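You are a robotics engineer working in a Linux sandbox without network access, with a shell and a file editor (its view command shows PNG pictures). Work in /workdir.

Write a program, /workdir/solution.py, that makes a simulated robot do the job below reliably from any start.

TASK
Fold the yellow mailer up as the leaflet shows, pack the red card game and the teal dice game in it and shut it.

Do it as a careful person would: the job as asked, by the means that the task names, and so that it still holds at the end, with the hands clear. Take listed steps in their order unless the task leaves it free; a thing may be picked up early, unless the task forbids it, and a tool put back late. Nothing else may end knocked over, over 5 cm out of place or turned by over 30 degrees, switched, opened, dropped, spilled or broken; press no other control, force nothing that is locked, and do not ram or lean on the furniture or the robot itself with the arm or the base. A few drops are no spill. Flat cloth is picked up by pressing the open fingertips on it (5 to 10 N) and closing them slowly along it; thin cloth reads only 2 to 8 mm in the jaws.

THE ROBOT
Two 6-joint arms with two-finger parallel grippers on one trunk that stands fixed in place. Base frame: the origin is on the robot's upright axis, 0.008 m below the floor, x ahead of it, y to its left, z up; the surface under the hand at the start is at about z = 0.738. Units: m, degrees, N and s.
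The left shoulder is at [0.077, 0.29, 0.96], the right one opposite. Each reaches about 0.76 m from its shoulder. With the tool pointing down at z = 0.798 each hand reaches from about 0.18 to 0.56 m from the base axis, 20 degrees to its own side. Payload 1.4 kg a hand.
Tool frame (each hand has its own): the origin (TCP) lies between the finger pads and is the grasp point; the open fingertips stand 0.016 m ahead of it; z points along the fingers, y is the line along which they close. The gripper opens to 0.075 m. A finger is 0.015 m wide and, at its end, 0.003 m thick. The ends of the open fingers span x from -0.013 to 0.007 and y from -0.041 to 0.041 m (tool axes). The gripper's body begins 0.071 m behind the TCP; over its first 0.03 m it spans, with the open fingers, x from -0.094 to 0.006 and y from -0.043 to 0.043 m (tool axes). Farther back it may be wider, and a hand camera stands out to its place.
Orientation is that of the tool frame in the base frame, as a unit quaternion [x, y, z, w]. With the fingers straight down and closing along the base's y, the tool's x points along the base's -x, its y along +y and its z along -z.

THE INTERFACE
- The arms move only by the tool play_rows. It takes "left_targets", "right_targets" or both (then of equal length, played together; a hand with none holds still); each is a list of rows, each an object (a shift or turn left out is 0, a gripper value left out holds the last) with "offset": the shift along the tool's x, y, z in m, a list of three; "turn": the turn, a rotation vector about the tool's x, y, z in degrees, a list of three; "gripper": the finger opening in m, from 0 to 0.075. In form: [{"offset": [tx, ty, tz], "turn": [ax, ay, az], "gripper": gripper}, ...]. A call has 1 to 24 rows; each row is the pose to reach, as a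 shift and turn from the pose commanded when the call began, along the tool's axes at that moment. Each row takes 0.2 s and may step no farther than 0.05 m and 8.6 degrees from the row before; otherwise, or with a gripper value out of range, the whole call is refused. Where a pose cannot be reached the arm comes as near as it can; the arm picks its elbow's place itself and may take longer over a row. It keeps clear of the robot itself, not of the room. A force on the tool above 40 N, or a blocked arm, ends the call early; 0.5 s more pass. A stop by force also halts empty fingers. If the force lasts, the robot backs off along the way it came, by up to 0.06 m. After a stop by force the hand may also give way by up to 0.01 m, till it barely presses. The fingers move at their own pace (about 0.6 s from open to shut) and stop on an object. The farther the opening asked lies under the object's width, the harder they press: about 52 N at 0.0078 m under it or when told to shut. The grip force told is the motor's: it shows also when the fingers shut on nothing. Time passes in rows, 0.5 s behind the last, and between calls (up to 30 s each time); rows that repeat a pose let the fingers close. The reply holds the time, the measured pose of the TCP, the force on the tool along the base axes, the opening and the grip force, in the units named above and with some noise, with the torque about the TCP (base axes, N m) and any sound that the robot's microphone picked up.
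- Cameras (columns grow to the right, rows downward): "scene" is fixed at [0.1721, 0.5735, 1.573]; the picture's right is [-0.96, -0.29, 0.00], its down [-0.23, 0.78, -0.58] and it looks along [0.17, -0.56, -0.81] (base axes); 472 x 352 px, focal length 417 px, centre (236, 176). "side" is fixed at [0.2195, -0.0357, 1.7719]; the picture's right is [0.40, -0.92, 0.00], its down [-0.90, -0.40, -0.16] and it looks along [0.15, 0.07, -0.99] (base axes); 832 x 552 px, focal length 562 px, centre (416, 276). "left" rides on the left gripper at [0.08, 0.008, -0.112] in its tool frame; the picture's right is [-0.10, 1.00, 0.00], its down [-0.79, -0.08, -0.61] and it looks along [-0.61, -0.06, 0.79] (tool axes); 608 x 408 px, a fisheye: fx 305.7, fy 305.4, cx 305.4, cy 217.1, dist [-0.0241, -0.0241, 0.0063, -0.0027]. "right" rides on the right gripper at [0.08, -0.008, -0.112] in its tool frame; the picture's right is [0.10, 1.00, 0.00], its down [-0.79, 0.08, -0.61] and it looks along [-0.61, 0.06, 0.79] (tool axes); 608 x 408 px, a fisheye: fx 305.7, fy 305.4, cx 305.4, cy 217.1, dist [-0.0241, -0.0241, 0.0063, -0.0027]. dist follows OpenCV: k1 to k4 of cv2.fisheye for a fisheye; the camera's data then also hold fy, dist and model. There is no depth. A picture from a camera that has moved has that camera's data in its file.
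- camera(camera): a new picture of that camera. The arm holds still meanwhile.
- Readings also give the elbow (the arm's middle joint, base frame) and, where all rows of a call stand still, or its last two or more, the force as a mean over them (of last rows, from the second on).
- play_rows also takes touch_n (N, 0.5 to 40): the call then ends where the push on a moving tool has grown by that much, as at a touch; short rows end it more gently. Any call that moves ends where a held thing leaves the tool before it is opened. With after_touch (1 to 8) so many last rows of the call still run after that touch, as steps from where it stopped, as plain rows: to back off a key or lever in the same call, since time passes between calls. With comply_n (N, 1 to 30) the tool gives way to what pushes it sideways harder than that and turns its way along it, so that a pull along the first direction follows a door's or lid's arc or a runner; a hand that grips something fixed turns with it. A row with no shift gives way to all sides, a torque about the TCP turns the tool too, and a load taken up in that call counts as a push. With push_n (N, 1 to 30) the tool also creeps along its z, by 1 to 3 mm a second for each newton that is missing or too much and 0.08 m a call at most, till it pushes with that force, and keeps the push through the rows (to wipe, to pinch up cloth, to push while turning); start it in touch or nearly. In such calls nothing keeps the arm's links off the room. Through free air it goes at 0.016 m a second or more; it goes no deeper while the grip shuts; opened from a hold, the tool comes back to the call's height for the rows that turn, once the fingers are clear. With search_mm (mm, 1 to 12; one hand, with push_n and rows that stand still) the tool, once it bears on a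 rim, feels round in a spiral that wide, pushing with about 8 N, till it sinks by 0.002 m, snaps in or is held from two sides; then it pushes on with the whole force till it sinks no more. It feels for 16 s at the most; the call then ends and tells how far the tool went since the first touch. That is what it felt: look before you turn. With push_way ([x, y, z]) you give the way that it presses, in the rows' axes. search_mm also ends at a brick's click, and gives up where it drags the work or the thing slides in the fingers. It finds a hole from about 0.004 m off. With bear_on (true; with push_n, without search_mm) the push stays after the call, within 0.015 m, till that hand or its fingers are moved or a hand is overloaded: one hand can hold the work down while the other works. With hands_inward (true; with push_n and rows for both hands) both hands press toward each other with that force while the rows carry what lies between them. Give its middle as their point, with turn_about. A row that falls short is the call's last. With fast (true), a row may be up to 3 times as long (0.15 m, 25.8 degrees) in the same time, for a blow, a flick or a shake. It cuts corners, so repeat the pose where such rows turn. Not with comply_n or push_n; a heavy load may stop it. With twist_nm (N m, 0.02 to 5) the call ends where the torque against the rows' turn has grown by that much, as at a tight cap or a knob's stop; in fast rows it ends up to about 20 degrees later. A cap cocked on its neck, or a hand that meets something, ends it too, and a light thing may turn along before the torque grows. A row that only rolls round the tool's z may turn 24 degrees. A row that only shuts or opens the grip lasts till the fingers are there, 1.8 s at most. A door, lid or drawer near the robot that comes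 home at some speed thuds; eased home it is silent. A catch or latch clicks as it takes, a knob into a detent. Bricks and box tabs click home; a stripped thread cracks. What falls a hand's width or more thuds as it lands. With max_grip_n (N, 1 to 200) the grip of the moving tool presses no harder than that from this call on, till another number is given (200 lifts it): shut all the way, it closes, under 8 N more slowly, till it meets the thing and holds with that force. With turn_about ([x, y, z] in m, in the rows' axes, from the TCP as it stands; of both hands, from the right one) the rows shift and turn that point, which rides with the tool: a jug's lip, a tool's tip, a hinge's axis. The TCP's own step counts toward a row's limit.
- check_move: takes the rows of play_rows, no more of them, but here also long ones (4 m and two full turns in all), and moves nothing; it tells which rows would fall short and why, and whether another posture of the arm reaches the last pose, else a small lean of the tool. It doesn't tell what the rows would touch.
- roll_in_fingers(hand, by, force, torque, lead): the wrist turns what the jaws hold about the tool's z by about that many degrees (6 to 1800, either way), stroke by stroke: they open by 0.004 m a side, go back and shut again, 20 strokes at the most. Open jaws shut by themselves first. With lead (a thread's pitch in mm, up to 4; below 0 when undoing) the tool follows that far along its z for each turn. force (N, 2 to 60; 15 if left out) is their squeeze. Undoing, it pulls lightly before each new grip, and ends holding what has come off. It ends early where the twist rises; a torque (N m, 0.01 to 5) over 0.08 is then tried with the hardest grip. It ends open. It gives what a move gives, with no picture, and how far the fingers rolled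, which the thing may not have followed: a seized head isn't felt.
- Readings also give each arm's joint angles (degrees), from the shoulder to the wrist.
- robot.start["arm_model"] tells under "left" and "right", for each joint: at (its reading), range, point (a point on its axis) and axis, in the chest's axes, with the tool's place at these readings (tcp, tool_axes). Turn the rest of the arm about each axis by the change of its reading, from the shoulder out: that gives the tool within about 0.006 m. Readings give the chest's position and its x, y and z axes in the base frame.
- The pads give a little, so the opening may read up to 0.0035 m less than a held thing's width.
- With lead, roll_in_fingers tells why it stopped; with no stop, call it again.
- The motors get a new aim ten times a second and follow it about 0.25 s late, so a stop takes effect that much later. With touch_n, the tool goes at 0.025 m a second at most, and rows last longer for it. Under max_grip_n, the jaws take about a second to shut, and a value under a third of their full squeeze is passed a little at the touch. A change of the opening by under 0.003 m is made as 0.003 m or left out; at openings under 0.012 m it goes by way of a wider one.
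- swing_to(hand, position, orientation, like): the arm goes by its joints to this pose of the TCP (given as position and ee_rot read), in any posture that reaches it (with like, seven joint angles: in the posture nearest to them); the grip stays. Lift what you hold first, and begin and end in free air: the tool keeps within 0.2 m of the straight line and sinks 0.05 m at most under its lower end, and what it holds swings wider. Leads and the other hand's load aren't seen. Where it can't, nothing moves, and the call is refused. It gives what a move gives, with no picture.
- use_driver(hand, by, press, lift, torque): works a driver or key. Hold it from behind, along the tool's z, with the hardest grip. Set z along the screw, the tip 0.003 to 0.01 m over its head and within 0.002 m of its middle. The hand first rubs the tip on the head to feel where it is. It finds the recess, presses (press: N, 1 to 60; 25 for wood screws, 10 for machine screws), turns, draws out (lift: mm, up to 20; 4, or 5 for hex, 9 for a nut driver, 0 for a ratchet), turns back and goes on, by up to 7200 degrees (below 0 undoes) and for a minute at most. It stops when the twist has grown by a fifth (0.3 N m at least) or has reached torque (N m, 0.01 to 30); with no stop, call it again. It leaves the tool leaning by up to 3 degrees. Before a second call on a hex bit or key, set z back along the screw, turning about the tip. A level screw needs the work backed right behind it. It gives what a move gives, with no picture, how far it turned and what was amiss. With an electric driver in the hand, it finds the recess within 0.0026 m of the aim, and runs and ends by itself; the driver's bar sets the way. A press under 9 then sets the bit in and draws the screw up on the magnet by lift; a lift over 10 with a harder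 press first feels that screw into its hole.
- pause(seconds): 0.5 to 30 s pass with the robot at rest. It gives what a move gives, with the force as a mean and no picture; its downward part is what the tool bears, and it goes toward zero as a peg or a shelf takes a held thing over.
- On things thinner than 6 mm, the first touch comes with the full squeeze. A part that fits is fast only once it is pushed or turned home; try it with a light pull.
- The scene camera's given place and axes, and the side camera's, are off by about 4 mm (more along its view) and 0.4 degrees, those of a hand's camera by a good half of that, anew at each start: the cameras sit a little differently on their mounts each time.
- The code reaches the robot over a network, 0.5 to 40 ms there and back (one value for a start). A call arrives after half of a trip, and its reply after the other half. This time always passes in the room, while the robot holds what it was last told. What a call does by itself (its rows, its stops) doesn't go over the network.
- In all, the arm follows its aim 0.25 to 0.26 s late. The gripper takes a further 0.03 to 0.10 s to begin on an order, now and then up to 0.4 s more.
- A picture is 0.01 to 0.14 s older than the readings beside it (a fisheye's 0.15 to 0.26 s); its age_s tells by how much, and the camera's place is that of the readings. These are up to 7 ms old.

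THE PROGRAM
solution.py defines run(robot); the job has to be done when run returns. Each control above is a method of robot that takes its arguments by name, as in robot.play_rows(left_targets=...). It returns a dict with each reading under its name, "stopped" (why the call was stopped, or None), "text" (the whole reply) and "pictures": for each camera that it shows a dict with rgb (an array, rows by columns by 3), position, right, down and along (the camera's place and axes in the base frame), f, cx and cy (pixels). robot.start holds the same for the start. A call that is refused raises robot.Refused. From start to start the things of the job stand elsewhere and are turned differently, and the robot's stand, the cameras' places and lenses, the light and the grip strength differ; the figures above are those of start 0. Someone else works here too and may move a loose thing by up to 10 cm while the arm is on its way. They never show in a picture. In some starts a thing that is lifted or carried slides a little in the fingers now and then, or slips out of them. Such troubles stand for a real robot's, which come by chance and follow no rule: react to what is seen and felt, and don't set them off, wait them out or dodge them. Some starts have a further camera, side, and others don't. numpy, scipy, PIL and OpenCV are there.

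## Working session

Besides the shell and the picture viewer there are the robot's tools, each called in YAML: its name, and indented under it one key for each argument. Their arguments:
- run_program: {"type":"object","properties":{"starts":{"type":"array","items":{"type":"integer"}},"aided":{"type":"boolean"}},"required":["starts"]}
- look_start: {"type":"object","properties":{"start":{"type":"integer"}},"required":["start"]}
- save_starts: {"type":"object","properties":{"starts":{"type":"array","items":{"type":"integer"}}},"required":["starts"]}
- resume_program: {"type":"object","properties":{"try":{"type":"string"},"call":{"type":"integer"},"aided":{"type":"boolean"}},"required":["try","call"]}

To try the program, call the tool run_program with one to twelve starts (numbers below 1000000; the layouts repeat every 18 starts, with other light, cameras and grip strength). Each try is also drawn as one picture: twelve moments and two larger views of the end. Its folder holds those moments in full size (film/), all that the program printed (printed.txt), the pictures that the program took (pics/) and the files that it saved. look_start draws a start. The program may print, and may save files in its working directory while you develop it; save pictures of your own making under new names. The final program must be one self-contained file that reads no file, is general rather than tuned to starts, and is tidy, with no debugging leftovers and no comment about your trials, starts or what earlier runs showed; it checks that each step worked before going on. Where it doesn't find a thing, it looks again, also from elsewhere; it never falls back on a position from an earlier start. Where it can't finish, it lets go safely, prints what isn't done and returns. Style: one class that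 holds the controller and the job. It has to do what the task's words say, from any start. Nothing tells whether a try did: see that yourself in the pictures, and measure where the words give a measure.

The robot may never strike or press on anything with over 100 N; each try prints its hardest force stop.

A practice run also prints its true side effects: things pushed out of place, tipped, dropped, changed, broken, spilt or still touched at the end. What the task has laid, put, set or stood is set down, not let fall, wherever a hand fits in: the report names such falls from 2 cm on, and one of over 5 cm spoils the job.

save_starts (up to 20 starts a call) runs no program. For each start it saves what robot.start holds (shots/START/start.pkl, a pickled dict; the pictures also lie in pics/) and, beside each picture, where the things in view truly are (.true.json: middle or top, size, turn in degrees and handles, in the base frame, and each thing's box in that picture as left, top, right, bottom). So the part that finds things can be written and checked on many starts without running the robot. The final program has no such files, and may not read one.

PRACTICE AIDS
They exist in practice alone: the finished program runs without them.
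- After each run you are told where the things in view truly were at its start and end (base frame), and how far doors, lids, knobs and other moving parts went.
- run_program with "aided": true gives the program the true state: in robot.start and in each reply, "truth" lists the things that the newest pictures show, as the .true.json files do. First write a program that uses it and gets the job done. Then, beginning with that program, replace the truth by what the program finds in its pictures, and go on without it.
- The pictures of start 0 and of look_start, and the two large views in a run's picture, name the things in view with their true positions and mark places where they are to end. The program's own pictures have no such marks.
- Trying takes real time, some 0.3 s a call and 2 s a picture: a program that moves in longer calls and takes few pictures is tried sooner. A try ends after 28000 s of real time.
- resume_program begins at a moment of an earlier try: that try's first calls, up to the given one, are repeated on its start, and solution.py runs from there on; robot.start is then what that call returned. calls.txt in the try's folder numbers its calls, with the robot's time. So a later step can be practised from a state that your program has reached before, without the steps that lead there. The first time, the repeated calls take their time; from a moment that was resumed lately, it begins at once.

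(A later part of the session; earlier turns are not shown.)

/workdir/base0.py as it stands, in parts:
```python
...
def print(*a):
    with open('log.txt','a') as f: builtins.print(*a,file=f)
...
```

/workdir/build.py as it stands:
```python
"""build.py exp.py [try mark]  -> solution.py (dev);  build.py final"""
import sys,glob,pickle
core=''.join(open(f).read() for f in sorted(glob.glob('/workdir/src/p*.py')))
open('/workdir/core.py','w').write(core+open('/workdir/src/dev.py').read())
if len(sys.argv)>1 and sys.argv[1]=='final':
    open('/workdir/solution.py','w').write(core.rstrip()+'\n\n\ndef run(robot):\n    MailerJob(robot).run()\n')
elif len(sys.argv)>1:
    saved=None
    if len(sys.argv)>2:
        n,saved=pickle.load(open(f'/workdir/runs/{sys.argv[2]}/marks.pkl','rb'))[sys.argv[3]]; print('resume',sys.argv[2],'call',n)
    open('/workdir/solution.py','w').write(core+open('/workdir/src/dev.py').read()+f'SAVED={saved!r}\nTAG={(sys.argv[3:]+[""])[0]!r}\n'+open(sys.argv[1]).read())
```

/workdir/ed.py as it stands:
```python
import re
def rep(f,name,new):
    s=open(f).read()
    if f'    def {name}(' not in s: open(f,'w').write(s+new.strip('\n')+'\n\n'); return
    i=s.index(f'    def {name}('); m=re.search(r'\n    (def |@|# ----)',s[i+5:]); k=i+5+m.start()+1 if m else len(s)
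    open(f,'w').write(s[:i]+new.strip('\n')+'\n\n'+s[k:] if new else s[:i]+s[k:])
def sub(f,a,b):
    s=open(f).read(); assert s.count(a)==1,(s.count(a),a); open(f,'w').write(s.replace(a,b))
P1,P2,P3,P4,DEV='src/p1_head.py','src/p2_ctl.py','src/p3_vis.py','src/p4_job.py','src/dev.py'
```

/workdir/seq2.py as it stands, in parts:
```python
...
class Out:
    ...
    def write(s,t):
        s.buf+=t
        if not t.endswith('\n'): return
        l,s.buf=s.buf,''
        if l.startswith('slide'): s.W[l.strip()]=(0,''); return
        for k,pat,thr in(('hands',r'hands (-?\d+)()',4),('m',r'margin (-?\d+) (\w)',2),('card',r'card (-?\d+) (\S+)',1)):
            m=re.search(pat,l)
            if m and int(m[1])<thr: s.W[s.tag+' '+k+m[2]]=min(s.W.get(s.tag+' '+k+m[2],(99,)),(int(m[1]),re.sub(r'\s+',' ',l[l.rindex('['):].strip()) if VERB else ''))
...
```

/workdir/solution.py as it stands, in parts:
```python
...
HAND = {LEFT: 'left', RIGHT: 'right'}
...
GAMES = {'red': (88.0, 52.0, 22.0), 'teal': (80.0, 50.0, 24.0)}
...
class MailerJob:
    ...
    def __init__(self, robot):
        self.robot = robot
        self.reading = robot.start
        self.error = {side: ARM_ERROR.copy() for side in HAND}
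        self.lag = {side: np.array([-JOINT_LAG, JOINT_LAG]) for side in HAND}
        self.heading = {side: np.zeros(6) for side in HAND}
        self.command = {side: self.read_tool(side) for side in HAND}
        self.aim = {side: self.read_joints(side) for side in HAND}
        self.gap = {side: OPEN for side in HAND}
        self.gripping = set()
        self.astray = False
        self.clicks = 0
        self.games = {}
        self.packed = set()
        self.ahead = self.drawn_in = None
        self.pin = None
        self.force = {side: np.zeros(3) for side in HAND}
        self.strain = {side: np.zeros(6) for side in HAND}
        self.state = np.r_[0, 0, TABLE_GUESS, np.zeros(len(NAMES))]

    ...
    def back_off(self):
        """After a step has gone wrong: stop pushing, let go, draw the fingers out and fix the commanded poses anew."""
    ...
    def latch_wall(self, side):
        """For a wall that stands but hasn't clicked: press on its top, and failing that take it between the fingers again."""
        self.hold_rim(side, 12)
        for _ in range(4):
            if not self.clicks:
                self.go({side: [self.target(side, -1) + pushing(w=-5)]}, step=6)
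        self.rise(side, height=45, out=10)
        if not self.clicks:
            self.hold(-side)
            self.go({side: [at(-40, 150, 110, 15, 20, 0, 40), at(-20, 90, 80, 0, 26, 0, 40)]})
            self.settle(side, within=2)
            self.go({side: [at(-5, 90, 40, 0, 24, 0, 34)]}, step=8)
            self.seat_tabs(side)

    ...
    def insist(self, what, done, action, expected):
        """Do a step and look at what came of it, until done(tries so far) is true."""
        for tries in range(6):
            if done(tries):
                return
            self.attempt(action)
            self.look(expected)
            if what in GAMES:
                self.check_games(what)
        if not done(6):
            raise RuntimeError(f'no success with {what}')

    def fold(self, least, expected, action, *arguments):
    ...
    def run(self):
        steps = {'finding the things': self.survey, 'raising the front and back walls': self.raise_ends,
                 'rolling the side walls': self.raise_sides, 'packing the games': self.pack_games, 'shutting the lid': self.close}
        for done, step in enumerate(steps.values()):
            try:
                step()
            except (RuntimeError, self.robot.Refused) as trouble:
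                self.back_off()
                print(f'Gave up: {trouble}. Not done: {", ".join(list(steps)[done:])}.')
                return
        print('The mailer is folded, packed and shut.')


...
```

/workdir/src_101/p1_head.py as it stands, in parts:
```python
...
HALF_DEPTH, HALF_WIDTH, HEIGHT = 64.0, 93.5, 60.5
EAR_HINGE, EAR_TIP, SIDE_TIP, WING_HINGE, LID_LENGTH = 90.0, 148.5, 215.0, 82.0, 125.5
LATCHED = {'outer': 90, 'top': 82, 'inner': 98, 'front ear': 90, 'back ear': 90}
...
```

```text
truly, at the start (base frame, m): yellow mailer middle [0.422, -0.061, 0.735], turned -93.0 degrees; red card game middle [0.533, 0.273, 0.744], turned -158.0 degrees; yellow mailer inside top [0.426, -0.061, 0.736], turned -93.0 degrees; teal dice game middle [0.478, -0.402, 0.745], turned -83.0 degrees; yellow mailer left front ear middle [0.337, 0.063, 0.735], turned to -0.0 degrees (shut 90.0, open 0.0); yellow mailer left wall top middle [0.431, 0.095, 0.735], turned to 0.0 degrees (shut 90.0, open 0.0); yellow mailer left outer wall middle [0.429, 0.062, 0.735], turned to 0.0 degrees (shut 90.0, open 0.0); yellow mailer left inner wall middle [0.433, 0.127, 0.735], turned to 0.0 degrees (shut 90.0, open 0.0); yellow mailer front wall middle [0.329, -0.055, 0.735], turned to 0.0 degrees (shut 90.0, open 0.0); yellow mailer left back ear middle [0.521, 0.052, 0.735], turned to 0.0 degrees (shut 90.0, open 0.0); yellow mailer back wall middle [0.515, -0.067, 0.735], turned to -0.0 degrees (shut 90.0, open 0.0); yellow mailer right front ear middle [0.323, -0.174, 0.735], turned to -0.0 degrees (shut 90.0, open 0.0); yellow mailer right outer wall middle [0.414, -0.184, 0.735], turned to 0.0 degrees (shut 90.0, open 0.0); yellow mailer left lid wing middle [0.615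, 0.032, 0.735], turned to 0.0 degrees (shut 90.0, open 0.0); yellow mailer right wall top middle [0.412, -0.217, 0.735], turned to 0.0 degrees (shut 90.0, open 0.0); yellow mailer lid middle [0.607, -0.072, 0.735], turned to -0.0 degrees (shut 90.0, open 0.0)
truly, at the end (base frame, m): yellow mailer middle [0.383, -0.024, 0.735], turned -91.0 degrees; red card game middle [0.387, 0.007, 0.747], turned 178.0 degrees; yellow mailer inside top [0.387, -0.024, 0.736], turned -91.0 degrees; teal dice game middle [0.383, -0.057, 0.748], turned -1.0 degrees; yellow mailer right wall top middle [0.381, -0.114, 0.794], turned to 81.5 degrees (shut 90.0, open 0.0); yellow mailer left wall top middle [0.385, 0.067, 0.794], turned to 82.8 degrees (shut 90.0, open 0.0); yellow mailer right lid wing middle [0.381, -0.105, 0.77], turned to 90.0 degrees (shut 90.0, open 0.0); yellow mailer right outer wall middle [0.381, -0.117, 0.764], turned to 89.6 degrees (shut 90.0, open 0.0); yellow mailer right inner wall middle [0.381, -0.11, 0.766], turned to 97.8 degrees (shut 90.0, open 0.0); yellow mailer right back ear middle [0.416, -0.114, 0.763], turned to 89.6 degrees (shut 90.0, open 0.0); yellow mailer right front ear middle [0.345, -0.113, 0.763], turned to 89.6 degrees (shut 90.0, open 0.0); yellow mailer left front ear middle [0.349, 0.067, 0.763], turned to 89.6 degrees (shut 90.0, open 0.0); yellow mailer lid middle [0.384, -0.024, 0.791], turned to 91.2 degrees (shut 90.0, open 0.0); yellow mailer left lid wing middle [0.385, 0.058, 0.77], turned to 90.3 degrees (shut 90.0, open 0.0); yellow mailer left outer wall middle [0.385, 0.07, 0.764], turned to 89.6 degrees (shut 90.0, open 0.0); yellow mailer left inner wall middle [0.385, 0.063, 0.766], turned to 96.4 degrees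 (shut 90.0, open 0.0)
truly, parts that move: yellow mailer left front ear turns from 90 (shut) to 0 (open) degrees: -0 at the start, -34.3 to 167.4 on the way, 89.6 at the end; yellow mailer left wall top turns from 90 (shut) to 0 (open) degrees: 0 at the start, -2.1 to 99.1 on the way, 82.8 at the end; yellow mailer left outer wall turns from 90 (shut) to 0 (open) degrees: 0 at the start, -0.5 to 90.5 on the way, 89.6 at the end; yellow mailer left inner wall turns from 90 (shut) to 0 (open) degrees: 0 at the start, 0 to 111.8 on the way, 96.4 at the end; yellow mailer front wall turns from 90 (shut) to 0 (open) degrees: 0 at the start, 0 to 148.4 on the way, 89.3 at the end; yellow mailer left back ear turns from 90 (shut) to 0 (open) degrees: 0 at the start, -78.6 to 166.1 on the way, 89.6 at the end; yellow mailer back wall turns from 90 (shut) to 0 (open) degrees: -0 at the start, -0 to 150.2 on the way, 90.9 at the end; yellow mailer right front ear turns from 90 (shut) to 0 (open) degrees: -0 at the start, -34.3 to 169.8 on the way, 89.6 at the end
The mailer is folded, packed and shut.

start 114: the program ran to its end; ended at 1018 s after 653 calls; force stops 0; side effects: none; picture: runs/103_start114/film.png
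truly, at the start (base frame, m): yellow mailer middle [0.453, -0.159, 0.727], turned -103.0 degrees; red card game middle [0.563, 0.219, 0.736], turned -160.0 degrees; yellow mailer inside top [0.456, -0.16, 0.728], turned -103.0 degrees; teal dice game middle [0.493, -0.415, 0.737], turned -110.0 degrees; yellow mailer right inner wall middle [0.411, -0.343, 0.727], turned to 0.0 degrees (shut 90.0, open 0.0); yellow mailer right front ear middle [0.337, -0.255, 0.727], turned to -0.0 degrees (shut 90.0, open 0.0); yellow mailer right wall top middle [0.419, -0.311, 0.727], turned to 0.0 degrees (shut 90.0, open 0.0); yellow mailer right outer wall middle [0.426, -0.279, 0.727], turned to 0.0 degrees (shut 90.0, open 0.0); yellow mailer right back ear middle [0.517, -0.295, 0.727], turned to 0.0 degrees (shut 90.0, open 0.0)
truly, at the end (base frame, m): yellow mailer middle [0.398, -0.017, 0.727], turned -95.0 degrees; red card game middle [0.404, 0.015, 0.739], turned 176.0 degrees; yellow mailer inside top [0.402, -0.018, 0.728], turned -95.0 degrees; teal dice game middle [0.405, -0.05, 0.74], turned 176.0 degrees; yellow mailer right wall top middle [0.391, -0.107, 0.787], turned to 81.0 degrees (shut 90.0, open 0.0); yellow mailer left wall top middle [0.405, 0.072, 0.786], turned to 84.5 degrees (shut 90.0, open 0.0); yellow mailer right lid wing middle [0.391, -0.1, 0.762], turned to 89.0 degrees (shut 90.0, open 0.0); yellow mailer right outer wall middle [0.391, -0.111, 0.757], turned to 89.6 degrees (shut 90.0, open 0.0); yellow mailer right inner wall middle [0.391, -0.104, 0.758], turned to 98.2 degrees (shut 90.0, open 0.0); yellow mailer right back ear middle [0.426, -0.11, 0.755], turned to 89.6 degrees (shut 90.0, open 0.0); yellow mailer left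 front ear middle [0.369, 0.075, 0.756], turned to 89.6 degrees (shut 90.0, open 0.0); yellow mailer right front ear middle [0.355, -0.104, 0.756], turned to 89.6 degrees (shut 90.0, open 0.0); yellow mailer left lid wing middle [0.404, 0.064, 0.762], turned to 89.9 degrees (shut 90.0, open 0.0); yellow mailer left outer wall middle [0.405, 0.076, 0.757], turned to 89.6 degrees (shut 90.0, open 0.0); yellow mailer left inner wall middle [0.405, 0.069, 0.758], turned to 94.7 degrees (shut 90.0, open 0.0); yellow mailer lid middle [0.399, -0.018, 0.784], turned to 91.2 degrees (shut 90.0, open 0.0)
truly, parts that move: yellow mailer right inner wall turns from 90 (shut) to 0 (open) degrees: 0 at the start, -0.2 to 110.4 on the way, 98.2 at the end; yellow mailer right front ear turns from 90 (shut) to 0 (open) degrees: -0 at the start, -71.2 to 170.5 on the way, 89.6 at the end; yellow mailer right wall top turns from 90 (shut) to 0 (open) degrees: 0 at the start, -0.8 to 99.4 on the way, 81 at the end; yellow mailer right outer wall turns from 90 (shut) to 0 (open) degrees: 0 at the start, -0.1 to 90.5 on the way, 89.6 at the end; yellow mailer right back ear turns from 90 (shut) to 0 (open) degrees: 0 at the start, -78.2 to 169.2 on the way, 89.6 at the end; yellow mailer left inner wall turns from 90 (shut) to 0 (open) degrees: 0 at the start, -0.1 to 107.7 on the way, 94.7 at the end; yellow mailer left front ear turns from 90 (shut) to 0 (open) degrees: -0 at the start, -71.2 to 166.3 on the way, 89.6 at the end; yellow mailer left wall top turns from 90 (shut) to 0 (open) degrees: 0 at the start, -1.8 to 99.3 on the way, 84.5 at the end
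The mailer is folded, packed and shut.

start 115: the program ran to its end; ended at 995 s after 622 calls; force stops 0; side effects: none; picture: runs/103_start115/film.png
truly, at the start (base frame, m): yellow mailer middle [0.279, -0.027, 0.736], turned -79.0 degrees; red card game middle [0.395, 0.32, 0.746], turned -63.0 degrees; yellow mailer inside top [0.283, -0.026, 0.738], turned -79.0 degrees; teal dice game middle [0.345, -0.326, 0.747], turned -104.0 degrees; yellow mailer left back ear middle [0.348, 0.107, 0.736], turned to 0.0 degrees (shut 90.0, open 0.0); yellow mailer right back ear middle [0.392, -0.126, 0.736], turned to 0.0 degrees (shut 90.0, open 0.0); yellow mailer left outer wall middle [0.256, 0.094, 0.736], turned to 0.0 degrees (shut 90.0, open 0.0); yellow mailer right wall top middle [0.309, -0.18, 0.736], turned to 0.0 degrees (shut 90.0, open 0.0); yellow mailer right outer wall middle [0.303, -0.148, 0.736], turned to 0.0 degrees (shut 90.0, open 0.0); yellow mailer right inner wall middle [0.315, -0.212, 0.736], turned to 0.0 degrees (shut 90.0, open 0.0); yellow mailer left wall top middle [0.25, 0.126, 0.736], turned to 0.0 degrees (shut 90.0, open 0.0); yellow mailer left inner wall middle [0.244, 0.158, 0.736], turned to 0.0 degrees (shut 90.0, open 0.0); yellow mailer back wall middle [0.371, -0.009, 0.736], turned to -0.0 degrees (shut 90.0, open 0.0); yellow mailer left lid wing middle [0.443, 0.111, 0.736], turned to 0.0 degrees (shut 90.0, open 0.0); yellow mailer right lid wing middle [0.483, -0.093, 0.736], turned to 0.0 degrees (shut 90.0, open 0.0); yellow mailer left front ear middle [0.166, 0.072, 0.736], turned to -0.0 degrees (shut 90.0, open 0.0)
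truly, at the end (base frame, m): yellow mailer middle [0.369, 0.003, 0.736], turned -94.0 degrees; red card game middle [0.379, 0.037, 0.749], turned -4.0 degrees; yellow mailer inside top [0.373, 0.003, 0.738], turned -94.0 degrees; teal dice game middle [0.371, -0.029, 0.75], turned 177.0 degrees; yellow mailer right wall top middle [0.363, -0.087, 0.795], turned to 88.0 degrees (shut 90.0, open 0.0); yellow mailer left wall top middle [0.375, 0.093, 0.796], turned to 82.1 degrees (shut 90.0, open 0.0); yellow mailer left front ear middle [0.34, 0.096, 0.765], turned to 89.6 degrees (shut 90.0, open 0.0); yellow mailer right lid wing middle [0.364, -0.079, 0.771], turned to 89.0 degrees (shut 90.0, open 0.0); yellow mailer right outer wall middle [0.363, -0.09, 0.766], turned to 89.5 degrees (shut 90.0, open 0.0); yellow mailer right inner wall middle [0.363, -0.083, 0.767], turned to 91.3 degrees (shut 90.0, open 0.0); yellow mailer left lid wing middle [0.375, 0.086, 0.771], turned to 89.0 degrees (shut 90.0, open 0.0); yellow mailer right back ear middle [0.398, -0.089, 0.764], turned to 89.6 degrees (shut 90.0, open 0.0); yellow mailer left outer wall middle [0.376, 0.097, 0.766], turned to 89.6 degrees (shut 90.0, open 0.0); yellow mailer left inner wall middle [0.375, 0.09, 0.767], turned to 97.2 degrees (shut 90.0, open 0.0); yellow mailer right front ear middle [0.327, -0.084, 0.765], turned to 89.6 degrees (shut 90.0, open 0.0); yellow mailer lid middle [0.37, 0.003, 0.793], turned to 91.3 degrees (shut 90.0, open 0.0)
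truly, parts that move: yellow mailer left back ear turns from 90 (shut) to 0 (open) degrees: 0 at the start, -78.3 to 165.8 on the way, 89.6 at the end; yellow mailer right back ear turns from 90 (shut) to 0 (open) degrees: 0 at the start, -78.3 to 168.8 on the way, 89.6 at the end; yellow mailer left outer wall turns from 90 (shut) to 0 (open) degrees: 0 at the start, -1.1 to 90.7 on the way, 89.6 at the end; yellow mailer right wall top turns from 90 (shut) to 0 (open) degrees: 0 at the start, -1.8 to 99.4 on the way, 88 at the end; yellow mailer right outer wall turns from 90 (shut) to 0 (open) degrees: 0 at the start, -0.1 to 90.5 on the way, 89.5 at the end; yellow mailer right inner wall turns from 90 (shut) to 0 (open) degrees: 0 at the start, -0.2 to 100.1 on the way, 91.3 at the end; yellow mailer left wall top turns from 90 (shut) to 0 (open) degrees: 0 at the start, -1.2 to 98.9 on the way, 82.1 at the end; yellow mailer left inner wall turns from 90 (shut) to 0 (open) degrees: 0 at the start, 0 to 110.4 on the way, 97.2 at the end
The mailer is folded, packed and shut.

start 116: the program ran to its end; ended at 1045 s after 635 calls; force stops 1, the hardest at 40 N; side effects: none; picture: runs/103_start116/film.png
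truly, at the start (base frame, m): yellow mailer middle [0.33, 0.031, 0.73], turned -100.0 degrees; red card game middle [0.386, 0.392, 0.739], turned 81.0 degrees; yellow mailer inside top [0.334, 0.03, 0.731], turned -100.0 degrees; teal dice game middle [0.393, -0.289, 0.74], turned -88.0 degrees; yellow mailer left inner wall middle [0.363, 0.216, 0.73], turned to 0.0 degrees (shut 90.0, open 0.0); yellow mailer left wall top middle [0.357, 0.184, 0.73], turned to 0.0 degrees (shut 90.0, open 0.0); yellow mailer left outer wall middle [0.351, 0.152, 0.73], turned to 0.0 degrees (shut 90.0, open 0.0); yellow mailer left front ear middle [0.26, 0.164, 0.73], turned to -0.0 degrees (shut 90.0, open 0.0); yellow mailer left back ear middle [0.442, 0.132, 0.73], turned to 0.0 degrees (shut 90.0, open 0.0); yellow mailer right outer wall middle [0.309, -0.09, 0.73], turned to 0.0 degrees (shut 90.0, open 0.0); yellow mailer right front ear middle [0.219, -0.07, 0.73], turned to -0.0 degrees (shut 90.0, open 0.0); yellow mailer right wall top middle [0.303, -0.123, 0.73], turned to 0.0 degrees (shut 90.0, open 0.0); yellow mailer front wall middle [0.238, 0.047, 0.73], turned to 0.0 degrees (shut 90.0, open 0.0); yellow mailer right inner wall middle [0.297, -0.154, 0.73], turned to 0.0 degrees (shut 90.0, open 0.0); yellow mailer back wall middle [0.422, 0.015, 0.73], turned to -0.0 degrees (shut 90.0, open 0.0); yellow mailer right back ear middle [0.4, -0.102, 0.73], turned to 0.0 degrees (shut 90.0, open 0.0)
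truly, at the end (base frame, m): yellow mailer middle [0.392, 0.012, 0.73], turned -94.0 degrees; red card game middle [0.4, 0.042, 0.742], turned -6.0 degrees; teal dice game middle [0.395, -0.021, 0.743], turned 177.0 degrees; yellow mailer right wall top middle [0.385, -0.078, 0.789], turned to 82.8 degrees (shut 90.0, open 0.0); yellow mailer left wall top middle [0.398, 0.102, 0.789], turned to 81.2 degrees (shut 90.0, open 0.0); yellow mailer right lid wing middle [0.386, -0.07, 0.764], turned to 91.0 degrees (shut 90.0, open 0.0); yellow mailer right outer wall middle [0.385, -0.082, 0.759], turned to 89.6 degrees (shut 90.0, open 0.0); yellow mailer left front ear middle [0.362, 0.104, 0.758], turned to 89.6 degrees (shut 90.0, open 0.0); yellow mailer right inner wall middle [0.386, -0.074, 0.761], turned to 96.4 degrees (shut 90.0, open 0.0); yellow mailer left lid wing middle [0.397, 0.09, 0.765], turned to 99.2 degrees (shut 90.0, open 0.0); yellow mailer right front ear middle [0.35, -0.076, 0.758], turned to 89.6 degrees (shut 90.0, open 0.0); yellow mailer left inner wall middle [0.398, 0.098, 0.761], turned to 98.0 degrees (shut 90.0, open 0.0); yellow mailer left outer wall middle [0.398, 0.105, 0.759], turned to 89.6 degrees (shut 90.0, open 0.0); yellow mailer lid middle [0.393, 0.012, 0.786], turned to 91.5 degrees (shut 90.0, open 0.0); yellow mailer left back ear middle [0.433, 0.099, 0.758], turned to 89.6 degrees (shut 90.0, open 0.0); yellow mailer front wall middle [0.328, 0.016, 0.759], turned to 89.3 degrees (shut 90.0, open 0.0)
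truly, parts that move: yellow mailer left inner wall turns from 90 (shut) to 0 (open) degrees: 0 at the start, 0 to 108.2 on the way, 98 at the end; yellow mailer left wall top turns from 90 (shut) to 0 (open) degrees: 0 at the start, -2 to 99.4 on the way, 81.2 at the end; yellow mailer left outer wall turns from 90 (shut) to 0 (open) degrees: 0 at the start, -0.4 to 90.5 on the way, 89.6 at the end; yellow mailer left front ear turns from 90 (shut) to 0 (open) degrees: -0 at the start, -30.3 to 167.1 on the way, 89.6 at the end; yellow mailer left back ear turns from 90 (shut) to 0 (open) degrees: 0 at the start, -77.8 to 171.9 on the way, 89.6 at the end; yellow mailer right outer wall turns from 90 (shut) to 0 (open) degrees: 0 at the start, -0.2 to 90.5 on the way, 89.6 at the end; yellow mailer right front ear turns from 90 (shut) to 0 (open) degrees: -0 at the start, -30.3 to 167.2 on the way, 89.6 at the end; yellow mailer right wall top turns from 90 (shut) to 0 (open) degrees: 0 at the start, -1.5 to 98.9 on the way, 82.8 at the end
The mailer is folded, packed and shut.

start 117: the program ran to its end; ended at 1073 s after 698 calls; force stops 1, the hardest at 40 N; side effects: none; picture: runs/103_start117/film.png
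truly, at the start (base frame, m): yellow mailer middle [0.404, 0.038, 0.74], turned -97.0 degrees; red card game middle [0.449, 0.294, 0.75], turned 3.0 degrees; yellow mailer inside top [0.408, 0.037, 0.742], turned -97.0 degrees; teal dice game middle [0.456, -0.259, 0.751], turned -97.0 degrees; yellow mailer left front ear middle [0.327, 0.167, 0.74], turned to -0.0 degrees (shut 90.0, open 0.0); yellow mailer left wall top middle [0.423, 0.193, 0.74], turned to 0.0 degrees (shut 90.0, open 0.0); yellow mailer left inner wall middle [0.427, 0.225, 0.74], turned to 0.0 degrees (shut 90.0, open 0.0); yellow mailer left outer wall middle [0.419, 0.16, 0.74], turned to 0.0 degrees (shut 90.0, open 0.0); yellow mailer front wall middle [0.311, 0.05, 0.74], turned to 0.0 degrees (shut 90.0, open 0.0); yellow mailer right front ear middle [0.297, -0.068, 0.74], turned to -0.0 degrees (shut 90.0, open 0.0); yellow mailer left back ear middle [0.51, 0.144, 0.74], turned to 0.0 degrees (shut 90.0, open 0.0); yellow mailer right wall top middle [0.384, -0.117, 0.74], turned to 0.0 degrees (shut 90.0, open 0.0); yellow mailer right outer wall middle [0.388, -0.084, 0.74], turned to 0.0 degrees (shut 90.0, open 0.0); yellow mailer right inner wall middle [0.38, -0.149, 0.74], turned to 0.0 degrees (shut 90.0, open 0.0); yellow mailer back wall middle [0.497, 0.026, 0.74], turned to -0.0 degrees (shut 90.0, open 0.0); yellow mailer right back ear middle [0.48, -0.091, 0.74], turned to 0.0 degrees (shut 90.0, open 0.0)
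truly, at the end (base frame, m): yellow mailer middle [0.376, 0.019, 0.74], turned -89.0 degrees; yellow mailer inside top [0.38, 0.019, 0.742], turned -89.0 degrees; teal dice game middle [0.38, -0.014, 0.754], turned -178.0 degrees; yellow mailer left wall top middle [0.374, 0.109, 0.8], turned to 82.0 degrees (shut 90.0, open 0.0); yellow mailer right wall top middle [0.378, -0.071, 0.8], turned to 83.6 degrees (shut 90.0, open 0.0); yellow mailer left front ear middle [0.338, 0.109, 0.769], turned to 89.6 degrees (shut 90.0, open 0.0); yellow mailer left lid wing middle [0.374, 0.1, 0.775], turned to 92.0 degrees (shut 90.0, open 0.0); yellow mailer left outer wall middle [0.374, 0.113, 0.77], turned to 89.6 degrees (shut 90.0, open 0.0); yellow mailer left inner wall middle [0.374, 0.106, 0.771], turned to 97.2 degrees (shut 90.0, open 0.0); yellow mailer right lid wing middle [0.377, -0.062, 0.775], turned to 92.2 degrees (shut 90.0, open 0.0); yellow mailer right outer wall middle [0.378, -0.074, 0.77], turned to 89.6 degrees (shut 90.0, open 0.0); yellow mailer right inner wall middle [0.378, -0.067, 0.771], turned to 95.7 degrees (shut 90.0, open 0.0); yellow mailer right front ear middle [0.342, -0.072, 0.769], turned to 89.6 degrees (shut 90.0, open 0.0); yellow mailer right back ear middle [0.413, -0.07, 0.768], turned to 89.6 degrees (shut 90.0, open 0.0); yellow mailer lid middle [0.376, 0.019, 0.797], turned to 91.0 degrees (shut 90.0, open 0.0); yellow mailer left back ear middle [0.409, 0.11, 0.768], turned to 89.6 degrees (shut 90.0, open 0.0)
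truly, parts that move: yellow mailer left front ear turns from 90 (shut) to 0 (open) degrees: -0 at the start, -36.8 to 170 on the way, 89.6 at the end; yellow mailer left wall top turns from 90 (shut) to 0 (open) degrees: 0 at the start, -1.7 to 99.3 on the way, 82 at the end; yellow mailer left inner wall turns from 90 (shut) to 0 (open) degrees: 0 at the start, -0.3 to 106.5 on the way, 97.2 at the end; yellow mailer left outer wall turns from 90 (shut) to 0 (open) degrees: 0 at the start, -0.2 to 90.5 on the way, 89.6 at the end; yellow mailer front wall turns from 90 (shut) to 0 (open) degrees: 0 at the start, 0 to 149 on the way, 89.3 at the end; yellow mailer right front ear turns from 90 (shut) to 0 (open) degrees: -0 at the start, -36.8 to 165.7 on the way, 89.6 at the end; yellow mailer left back ear turns from 90 (shut) to 0 (open) degrees: 0 at the start, -78.8 to 170.3 on the way, 89.6 at the end; yellow mailer right wall top turns from 90 (shut) to 0 (open) degrees: 0 at the start, -1 to 99.1 on the way, 83.6 at the end
The mailer is folded, packed and shut.
```

```bash
cd /workdir && for s in 109 117; do ls runs/103_start$s/pics | grep png | tail -22 | tr '\n' ' '; echo; done
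cat > /tmp/m.py <<'E'
import sys,glob,cv2,numpy as np
rows=[]
for s in (109,117):
    fs=sorted(glob.glob(f'runs/103_start{s}/pics/*.png'),key=lambda f:int(f.split('/')[-1].split('_')[0]))[-10:]
    ims=[]
    for f in fs:
        im=cv2.resize(cv2.imread(f),(400,268)); cv2.putText(im,f'{s} '+f.split('/')[-1],(5,20),0,0.6,(255,255,255),2); ims.append(im)
    ims=[ims[i] for i in (1,4,5,6,7,9)]
    rows+= [np.hstack(ims[:3]),np.hstack(ims[3:])]
cv2.imwrite('/tmp/m.png',np.vstack(rows))
E
python /tmp/m.py; head -5 runs/103_start109/calls.txt | cut -c1-300
```

```text
547_left.png 548_right.png 551_left.png 552_right.png 557_left.png 574_left.png 575_right.png 579_left.png 584_left.png 585_right.png 589_right.png 604_left.png 605_right.png 609_left.png 636_left.png 637_right.png 662_left.png 663_right.png 678_left.png 679_right.png 713_left.png 714_right.png 
578_right.png 581_left.png 582_right.png 586_left.png 589_left.png 607_left.png 608_right.png 612_left.png 616_left.png 617_right.png 621_right.png 638_left.png 639_right.png 643_left.png 669_left.png 670_right.png 695_left.png 696_right.png 714_left.png 715_right.png 755_left.png 756_right.png 
1 0.9 s swing_to
2 1.8 s swing_to
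3 2.5 s play_rows
4 3.5 s pause
5 3.6 s camera
```

View /tmp/m.png

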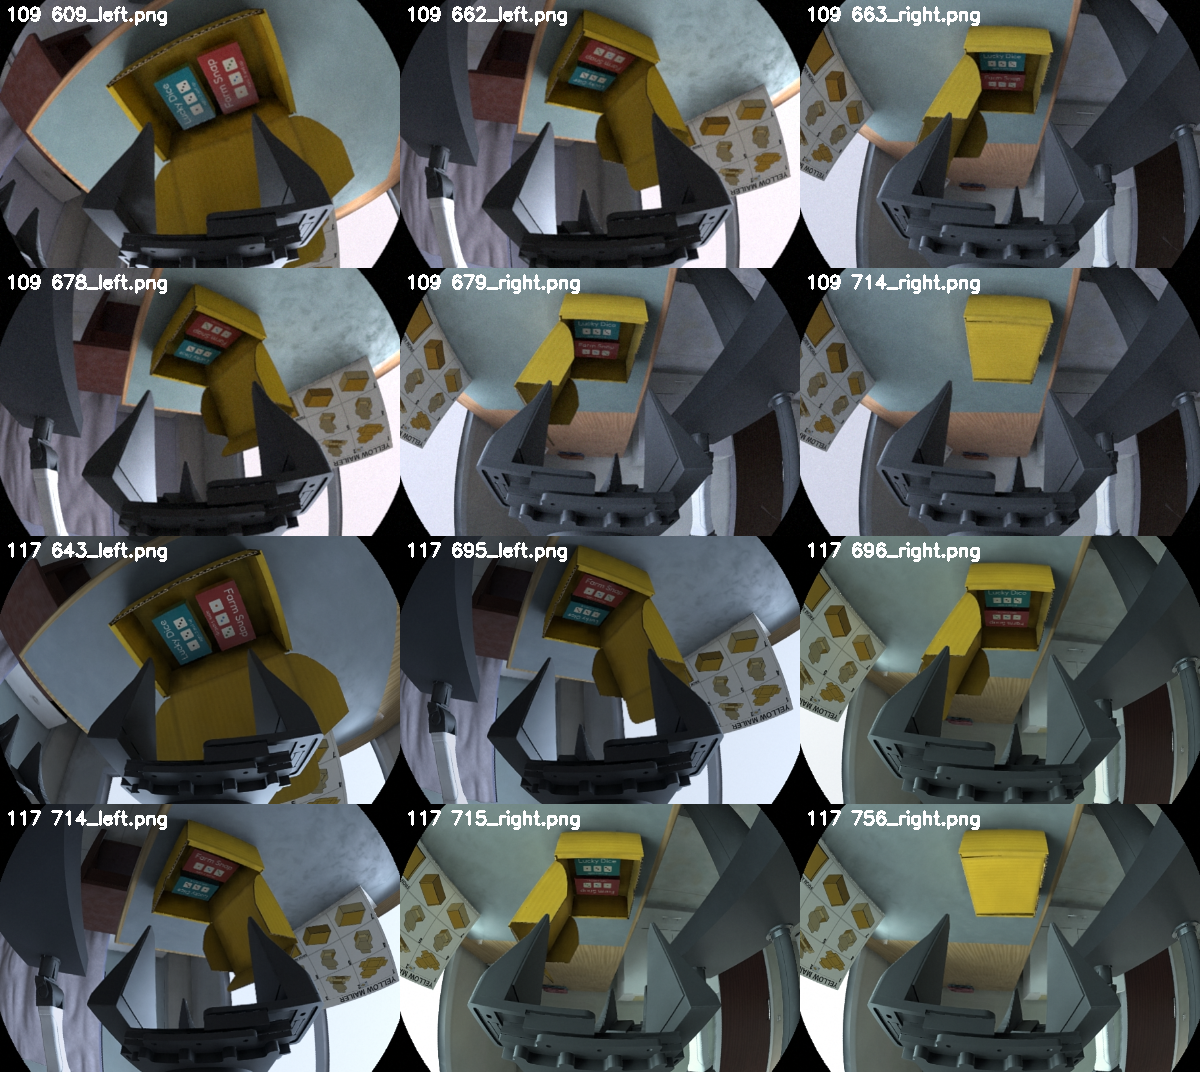

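```bash
cd /workdir && cat > pk.py <<'E'
import sys,glob
for d in sorted(sum([glob.glob(f'runs/{r}_start*') for r in sys.argv[1:]],[])):
    fs=sorted((int(f.split('/')[-1].split('_')[0]),f.split('_')[-1][0]) for f in glob.glob(d+'/pics/*.png'))
    fs=[f for f in fs if f[0]>3]
    groups=[]
    for n,s in fs:
        if groups and groups[-1][-1][0]==n-1: groups[-1].append((n,s))
        else: groups.append([(n,s)])
    singles=[i for i,g in enumerate(groups) if len(g)==1]
    print(d[5:], len(groups), ' '.join(('P' if len(g)>1 else f'{g[0][0]}{g[0][1]}') for g in groups[singles[0]-1:]))
E
python pk.py 102 103
```

```text
102_start100 40 P 568l P 592r P 601r P 623r P P P P
102_start101 36 P 511l P 531l P 541r P 563l P P P P
102_start102 50 P 661l P 683r 688l P 697l P 722r P 731r P 755r P P P P
102_start103 38 P 563l P 585r P 594r P 615r P P P P
102_start104 38 P 533l P 557l P 567r P 589l P P P P
102_start105 45 P 580l P 605r P 615r P 639r 644l P 654r P 675r P P P P
102_start106 37 P 528l P 548l P 557r P 578l P P P P
102_start110 37 P 526l P 547r P 557r P 580r P P P P
103_start107 36 P 528l P 552r P 561r P 583r P P P P
103_start108 37 P 527l P 548l P 558r P 581l P P P P
103_start109 38 P 557l P 579l P 589r P 609l P P P P
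103_start111 37 P 526l P 547l P 557r P 582l P P P P
103_start112 45 P 568l P 588l 594r P 603l P 624l P 633r P 656l P P P P
103_start113 41 P 503l P 529r P 539r P 560r 566l P 575r P 597r P P P P
103_start114 39 P 540l P 567r P 576r P 601r P P P P
103_start115 36 P 517l P 542l P 551r P 573l P P P P
103_start116 37 P 529l P 553l P 563r P 584l P P P P
103_start117 41 P 586l 589l P 612l P 621r P 643l P P P P
```

```bash
cd /workdir && cat > /tmp/m.py <<'E'
import sys,glob,cv2,numpy as np
rows=[]
for d,ns in (('102_start102',(661,683,697)),('102_start105',(615,639,654)),('103_start112',(568,588,603)),('103_start113',(539,560,575))):
    ims=[]
    for n in ns:
        f=glob.glob(f'runs/{d}/pics/{n}_*.png')[0]
        im=cv2.resize(cv2.imread(f),(456,306)); cv2.putText(im,f'{d[-3:]} '+f.split('/')[-1],(5,20),0,0.6,(255,255,255),2); ims.append(im)
    rows+= [np.hstack(ims)]
cv2.imwrite('/tmp/m.png',np.vstack(rows))
E
python /tmp/m.py; cat runs/102_start102/pics/661_left.json | head -c 600; echo; grep -n camera runs/102_start102/calls.txt | tail -34 | head -12
```

```text
{"position": [0.4224, 0.1293, 0.9047], "right": [-0.6354, 0.7721, 0.0135], "down": [0.3032, 0.2333, 0.924], "along": [0.7103, 0.5911, -0.3824], "f": 305.7, "cx": 305.4, "cy": 217.1, "fy": 305.4, "dist": [-0.0241, -0.0241, 0.0063, -0.0027], "model": "fisheye", "age_s": 0.211}
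477:477 667.2 s camera
511:511 719.9 s camera
512:512 719.9 s camera
536:536 759.6 s camera
537:537 759.6 s camera
597:597 855.9 s camera
598:598 855.9 s camera
601:601 860.8 s camera
602:602 860.8 s camera
606:606 867.2 s camera
622:622 891.9 s camera
623:623 891.9 s camera
```

View /tmp/m.png

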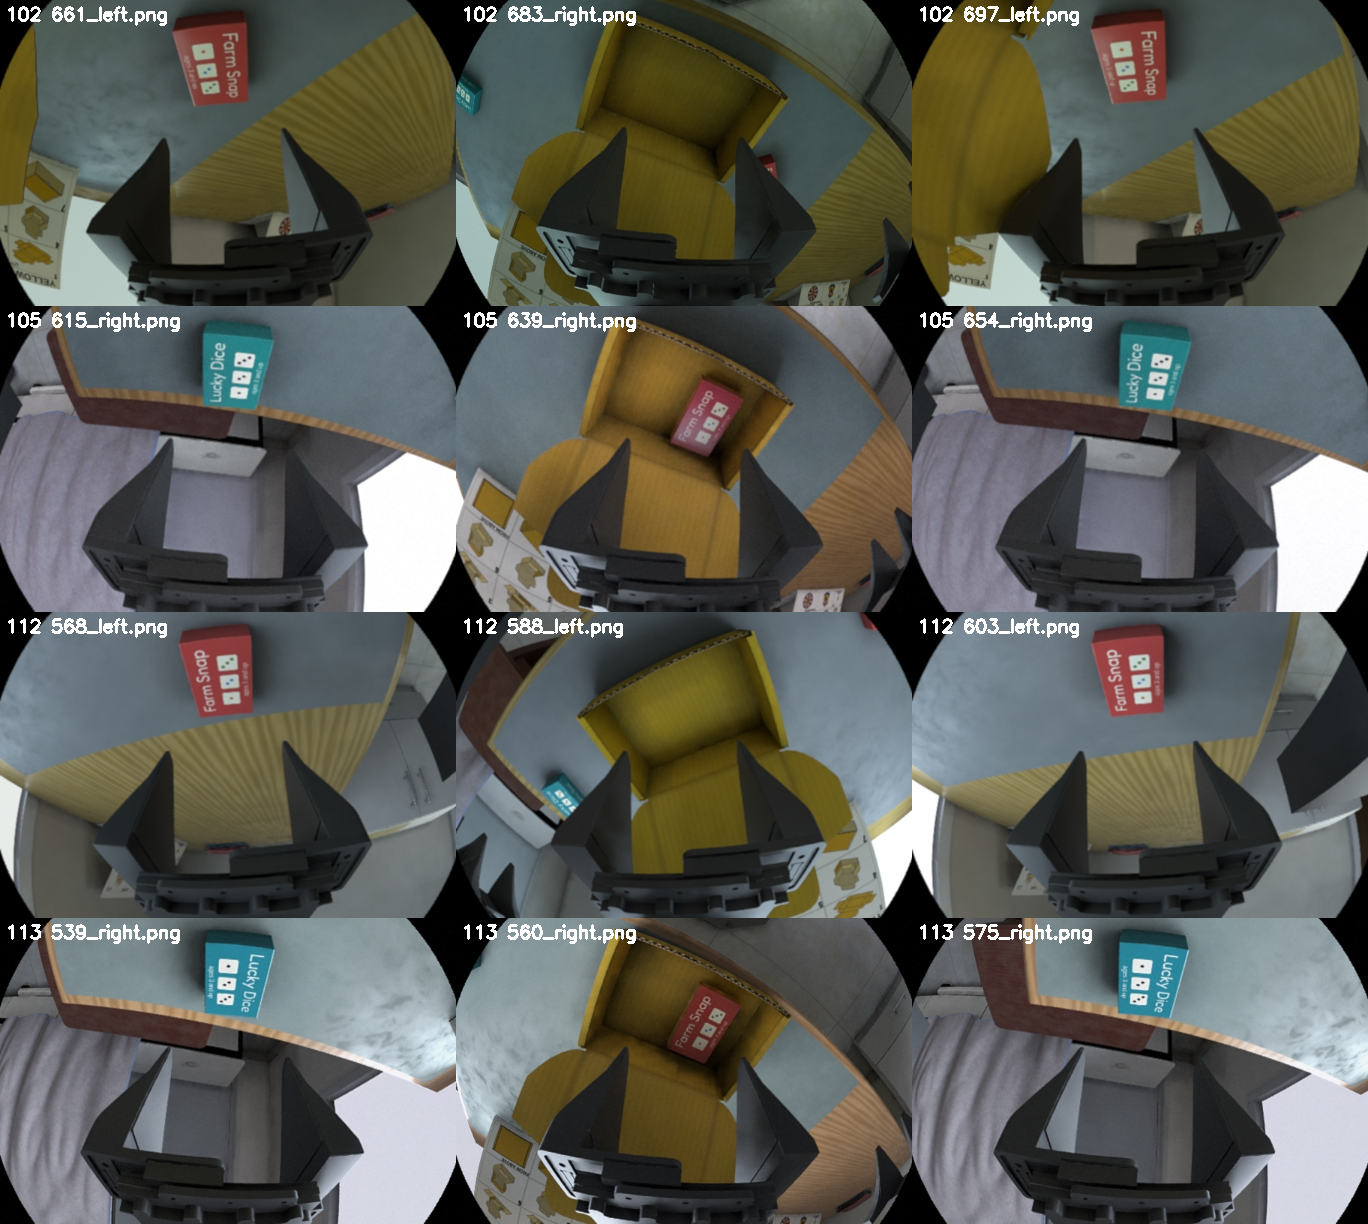

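```bash
cd /workdir
cat > /tmp/a.py <<'E'
from ed import *
import glob
def anysub(old,new):
    hits=[f for f in glob.glob('src/p*.py') if old in open(f).read()]
    assert len(hits)==1,(old,hits)
    s=open(hits[0]).read(); assert s.count(old)==1
    open(hits[0],'w').write(s.replace(old,new))
anysub("""            raise RuntimeError(f'no success with {what}')
""","""            name = what if isinstance(what, str) else f'{HAND[what[1]]} {what[0]}'
            raise RuntimeError(f'the {name} {"game" if what in GAMES else "panel"} would not go into its place')
""")
anysub("""        if not self.clicks:
            print(f'Not done: the {HAND[side]} wall stands, but its tabs were not heard to click home.')
""","""        if not self.clicks:
            self.doubts.append(f'the tabs of the {HAND[side]} wall were not heard to click home')
""")
anysub("""        self.clicks = 0
        self.games = {}
""","""        self.clicks = 0
        self.doubts = []
        self.games = {}
""")
anysub("""        steps = {'finding the things': self.survey, 'raising the front and back walls': self.raise_ends,
                 'rolling the side walls': self.raise_sides, 'packing the games': self.pack_games, 'shutting the lid': self.close}
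""","""        steps = {'finding the things': self.survey,
                 'raising the front and back walls': self.raise_ends,
                 'rolling the side walls': self.raise_sides,
                 'packing the games': self.pack_games,
                 'shutting the lid': self.close}
""")
anysub("""            except (RuntimeError, self.robot.Refused) as trouble:
                self.back_off()
                print(f'Gave up: {trouble}. Not done: {", ".join(list(steps)[done:])}.')
                return
        print('The mailer is folded, packed and shut.')
""","""            except (RuntimeError, ValueError, self.robot.Refused) as trouble:
                self.back_off()
                print(f'Gave up: {"; ".join(self.doubts + [str(trouble)])}. Not done: {", ".join(list(steps)[done:])}.')
                return
        if self.doubts:
            print(f'The mailer is packed and shut, but {" and ".join(self.doubts)}.')
        else:
            print('The mailer is folded, packed and shut.')
""")
E
PYTHONPATH=. python /tmp/a.py && python build.py final && diff solution_102.py solution.py | wc -l && python - <<'E'
import ast,re,collections
src=open('/workdir/solution.py').read(); t=ast.parse(src)
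defs=[n.name for n in ast.walk(t) if isinstance(n,(ast.FunctionDef,ast.ClassDef))]
consts=[x.id for n in t.body if isinstance(n,ast.Assign) for tg in n.targets for x in ast.walk(tg) if isinstance(x,ast.Name)]
c=collections.Counter(re.findall(r'\w+',src))
print('unused:',[d for d in defs+consts if c[d]<2])
print('suspicious:',re.findall(r'.*(?:truth|open\(|pickle|imwrite|debug|TODO).*',src))
print('longest line',max(map(len,src.splitlines())))
E
```

```text
35
unused: ['__init__', 'EAR_TIP']
suspicious: []
longest line 134
```

```bash
cd /workdir && grep -ln EAR_TIP src/*.py *.py | head -20 | tr '\n' ' '; sed -i 's/^EAR_HINGE, EAR_TIP, SIDE_TIP, WING_HINGE, LID_LENGTH = 90.0, 148.5, 215.0/EAR_HINGE, SIDE_TIP, WING_HINGE, LID_LENGTH = 90.0, 215.0/' src/p1_head.py && python build.py final && grep -n "^EAR_HINGE" solution.py && python -c "import solution" && cp solution.py solution_104.py && cp -r src src_104
```

```text
src/p1_head.py core.py solution.py solution_102.py 38:EAR_HINGE, SIDE_TIP, WING_HINGE, LID_LENGTH = 90.0, 215.0, 82.0, 125.5
```

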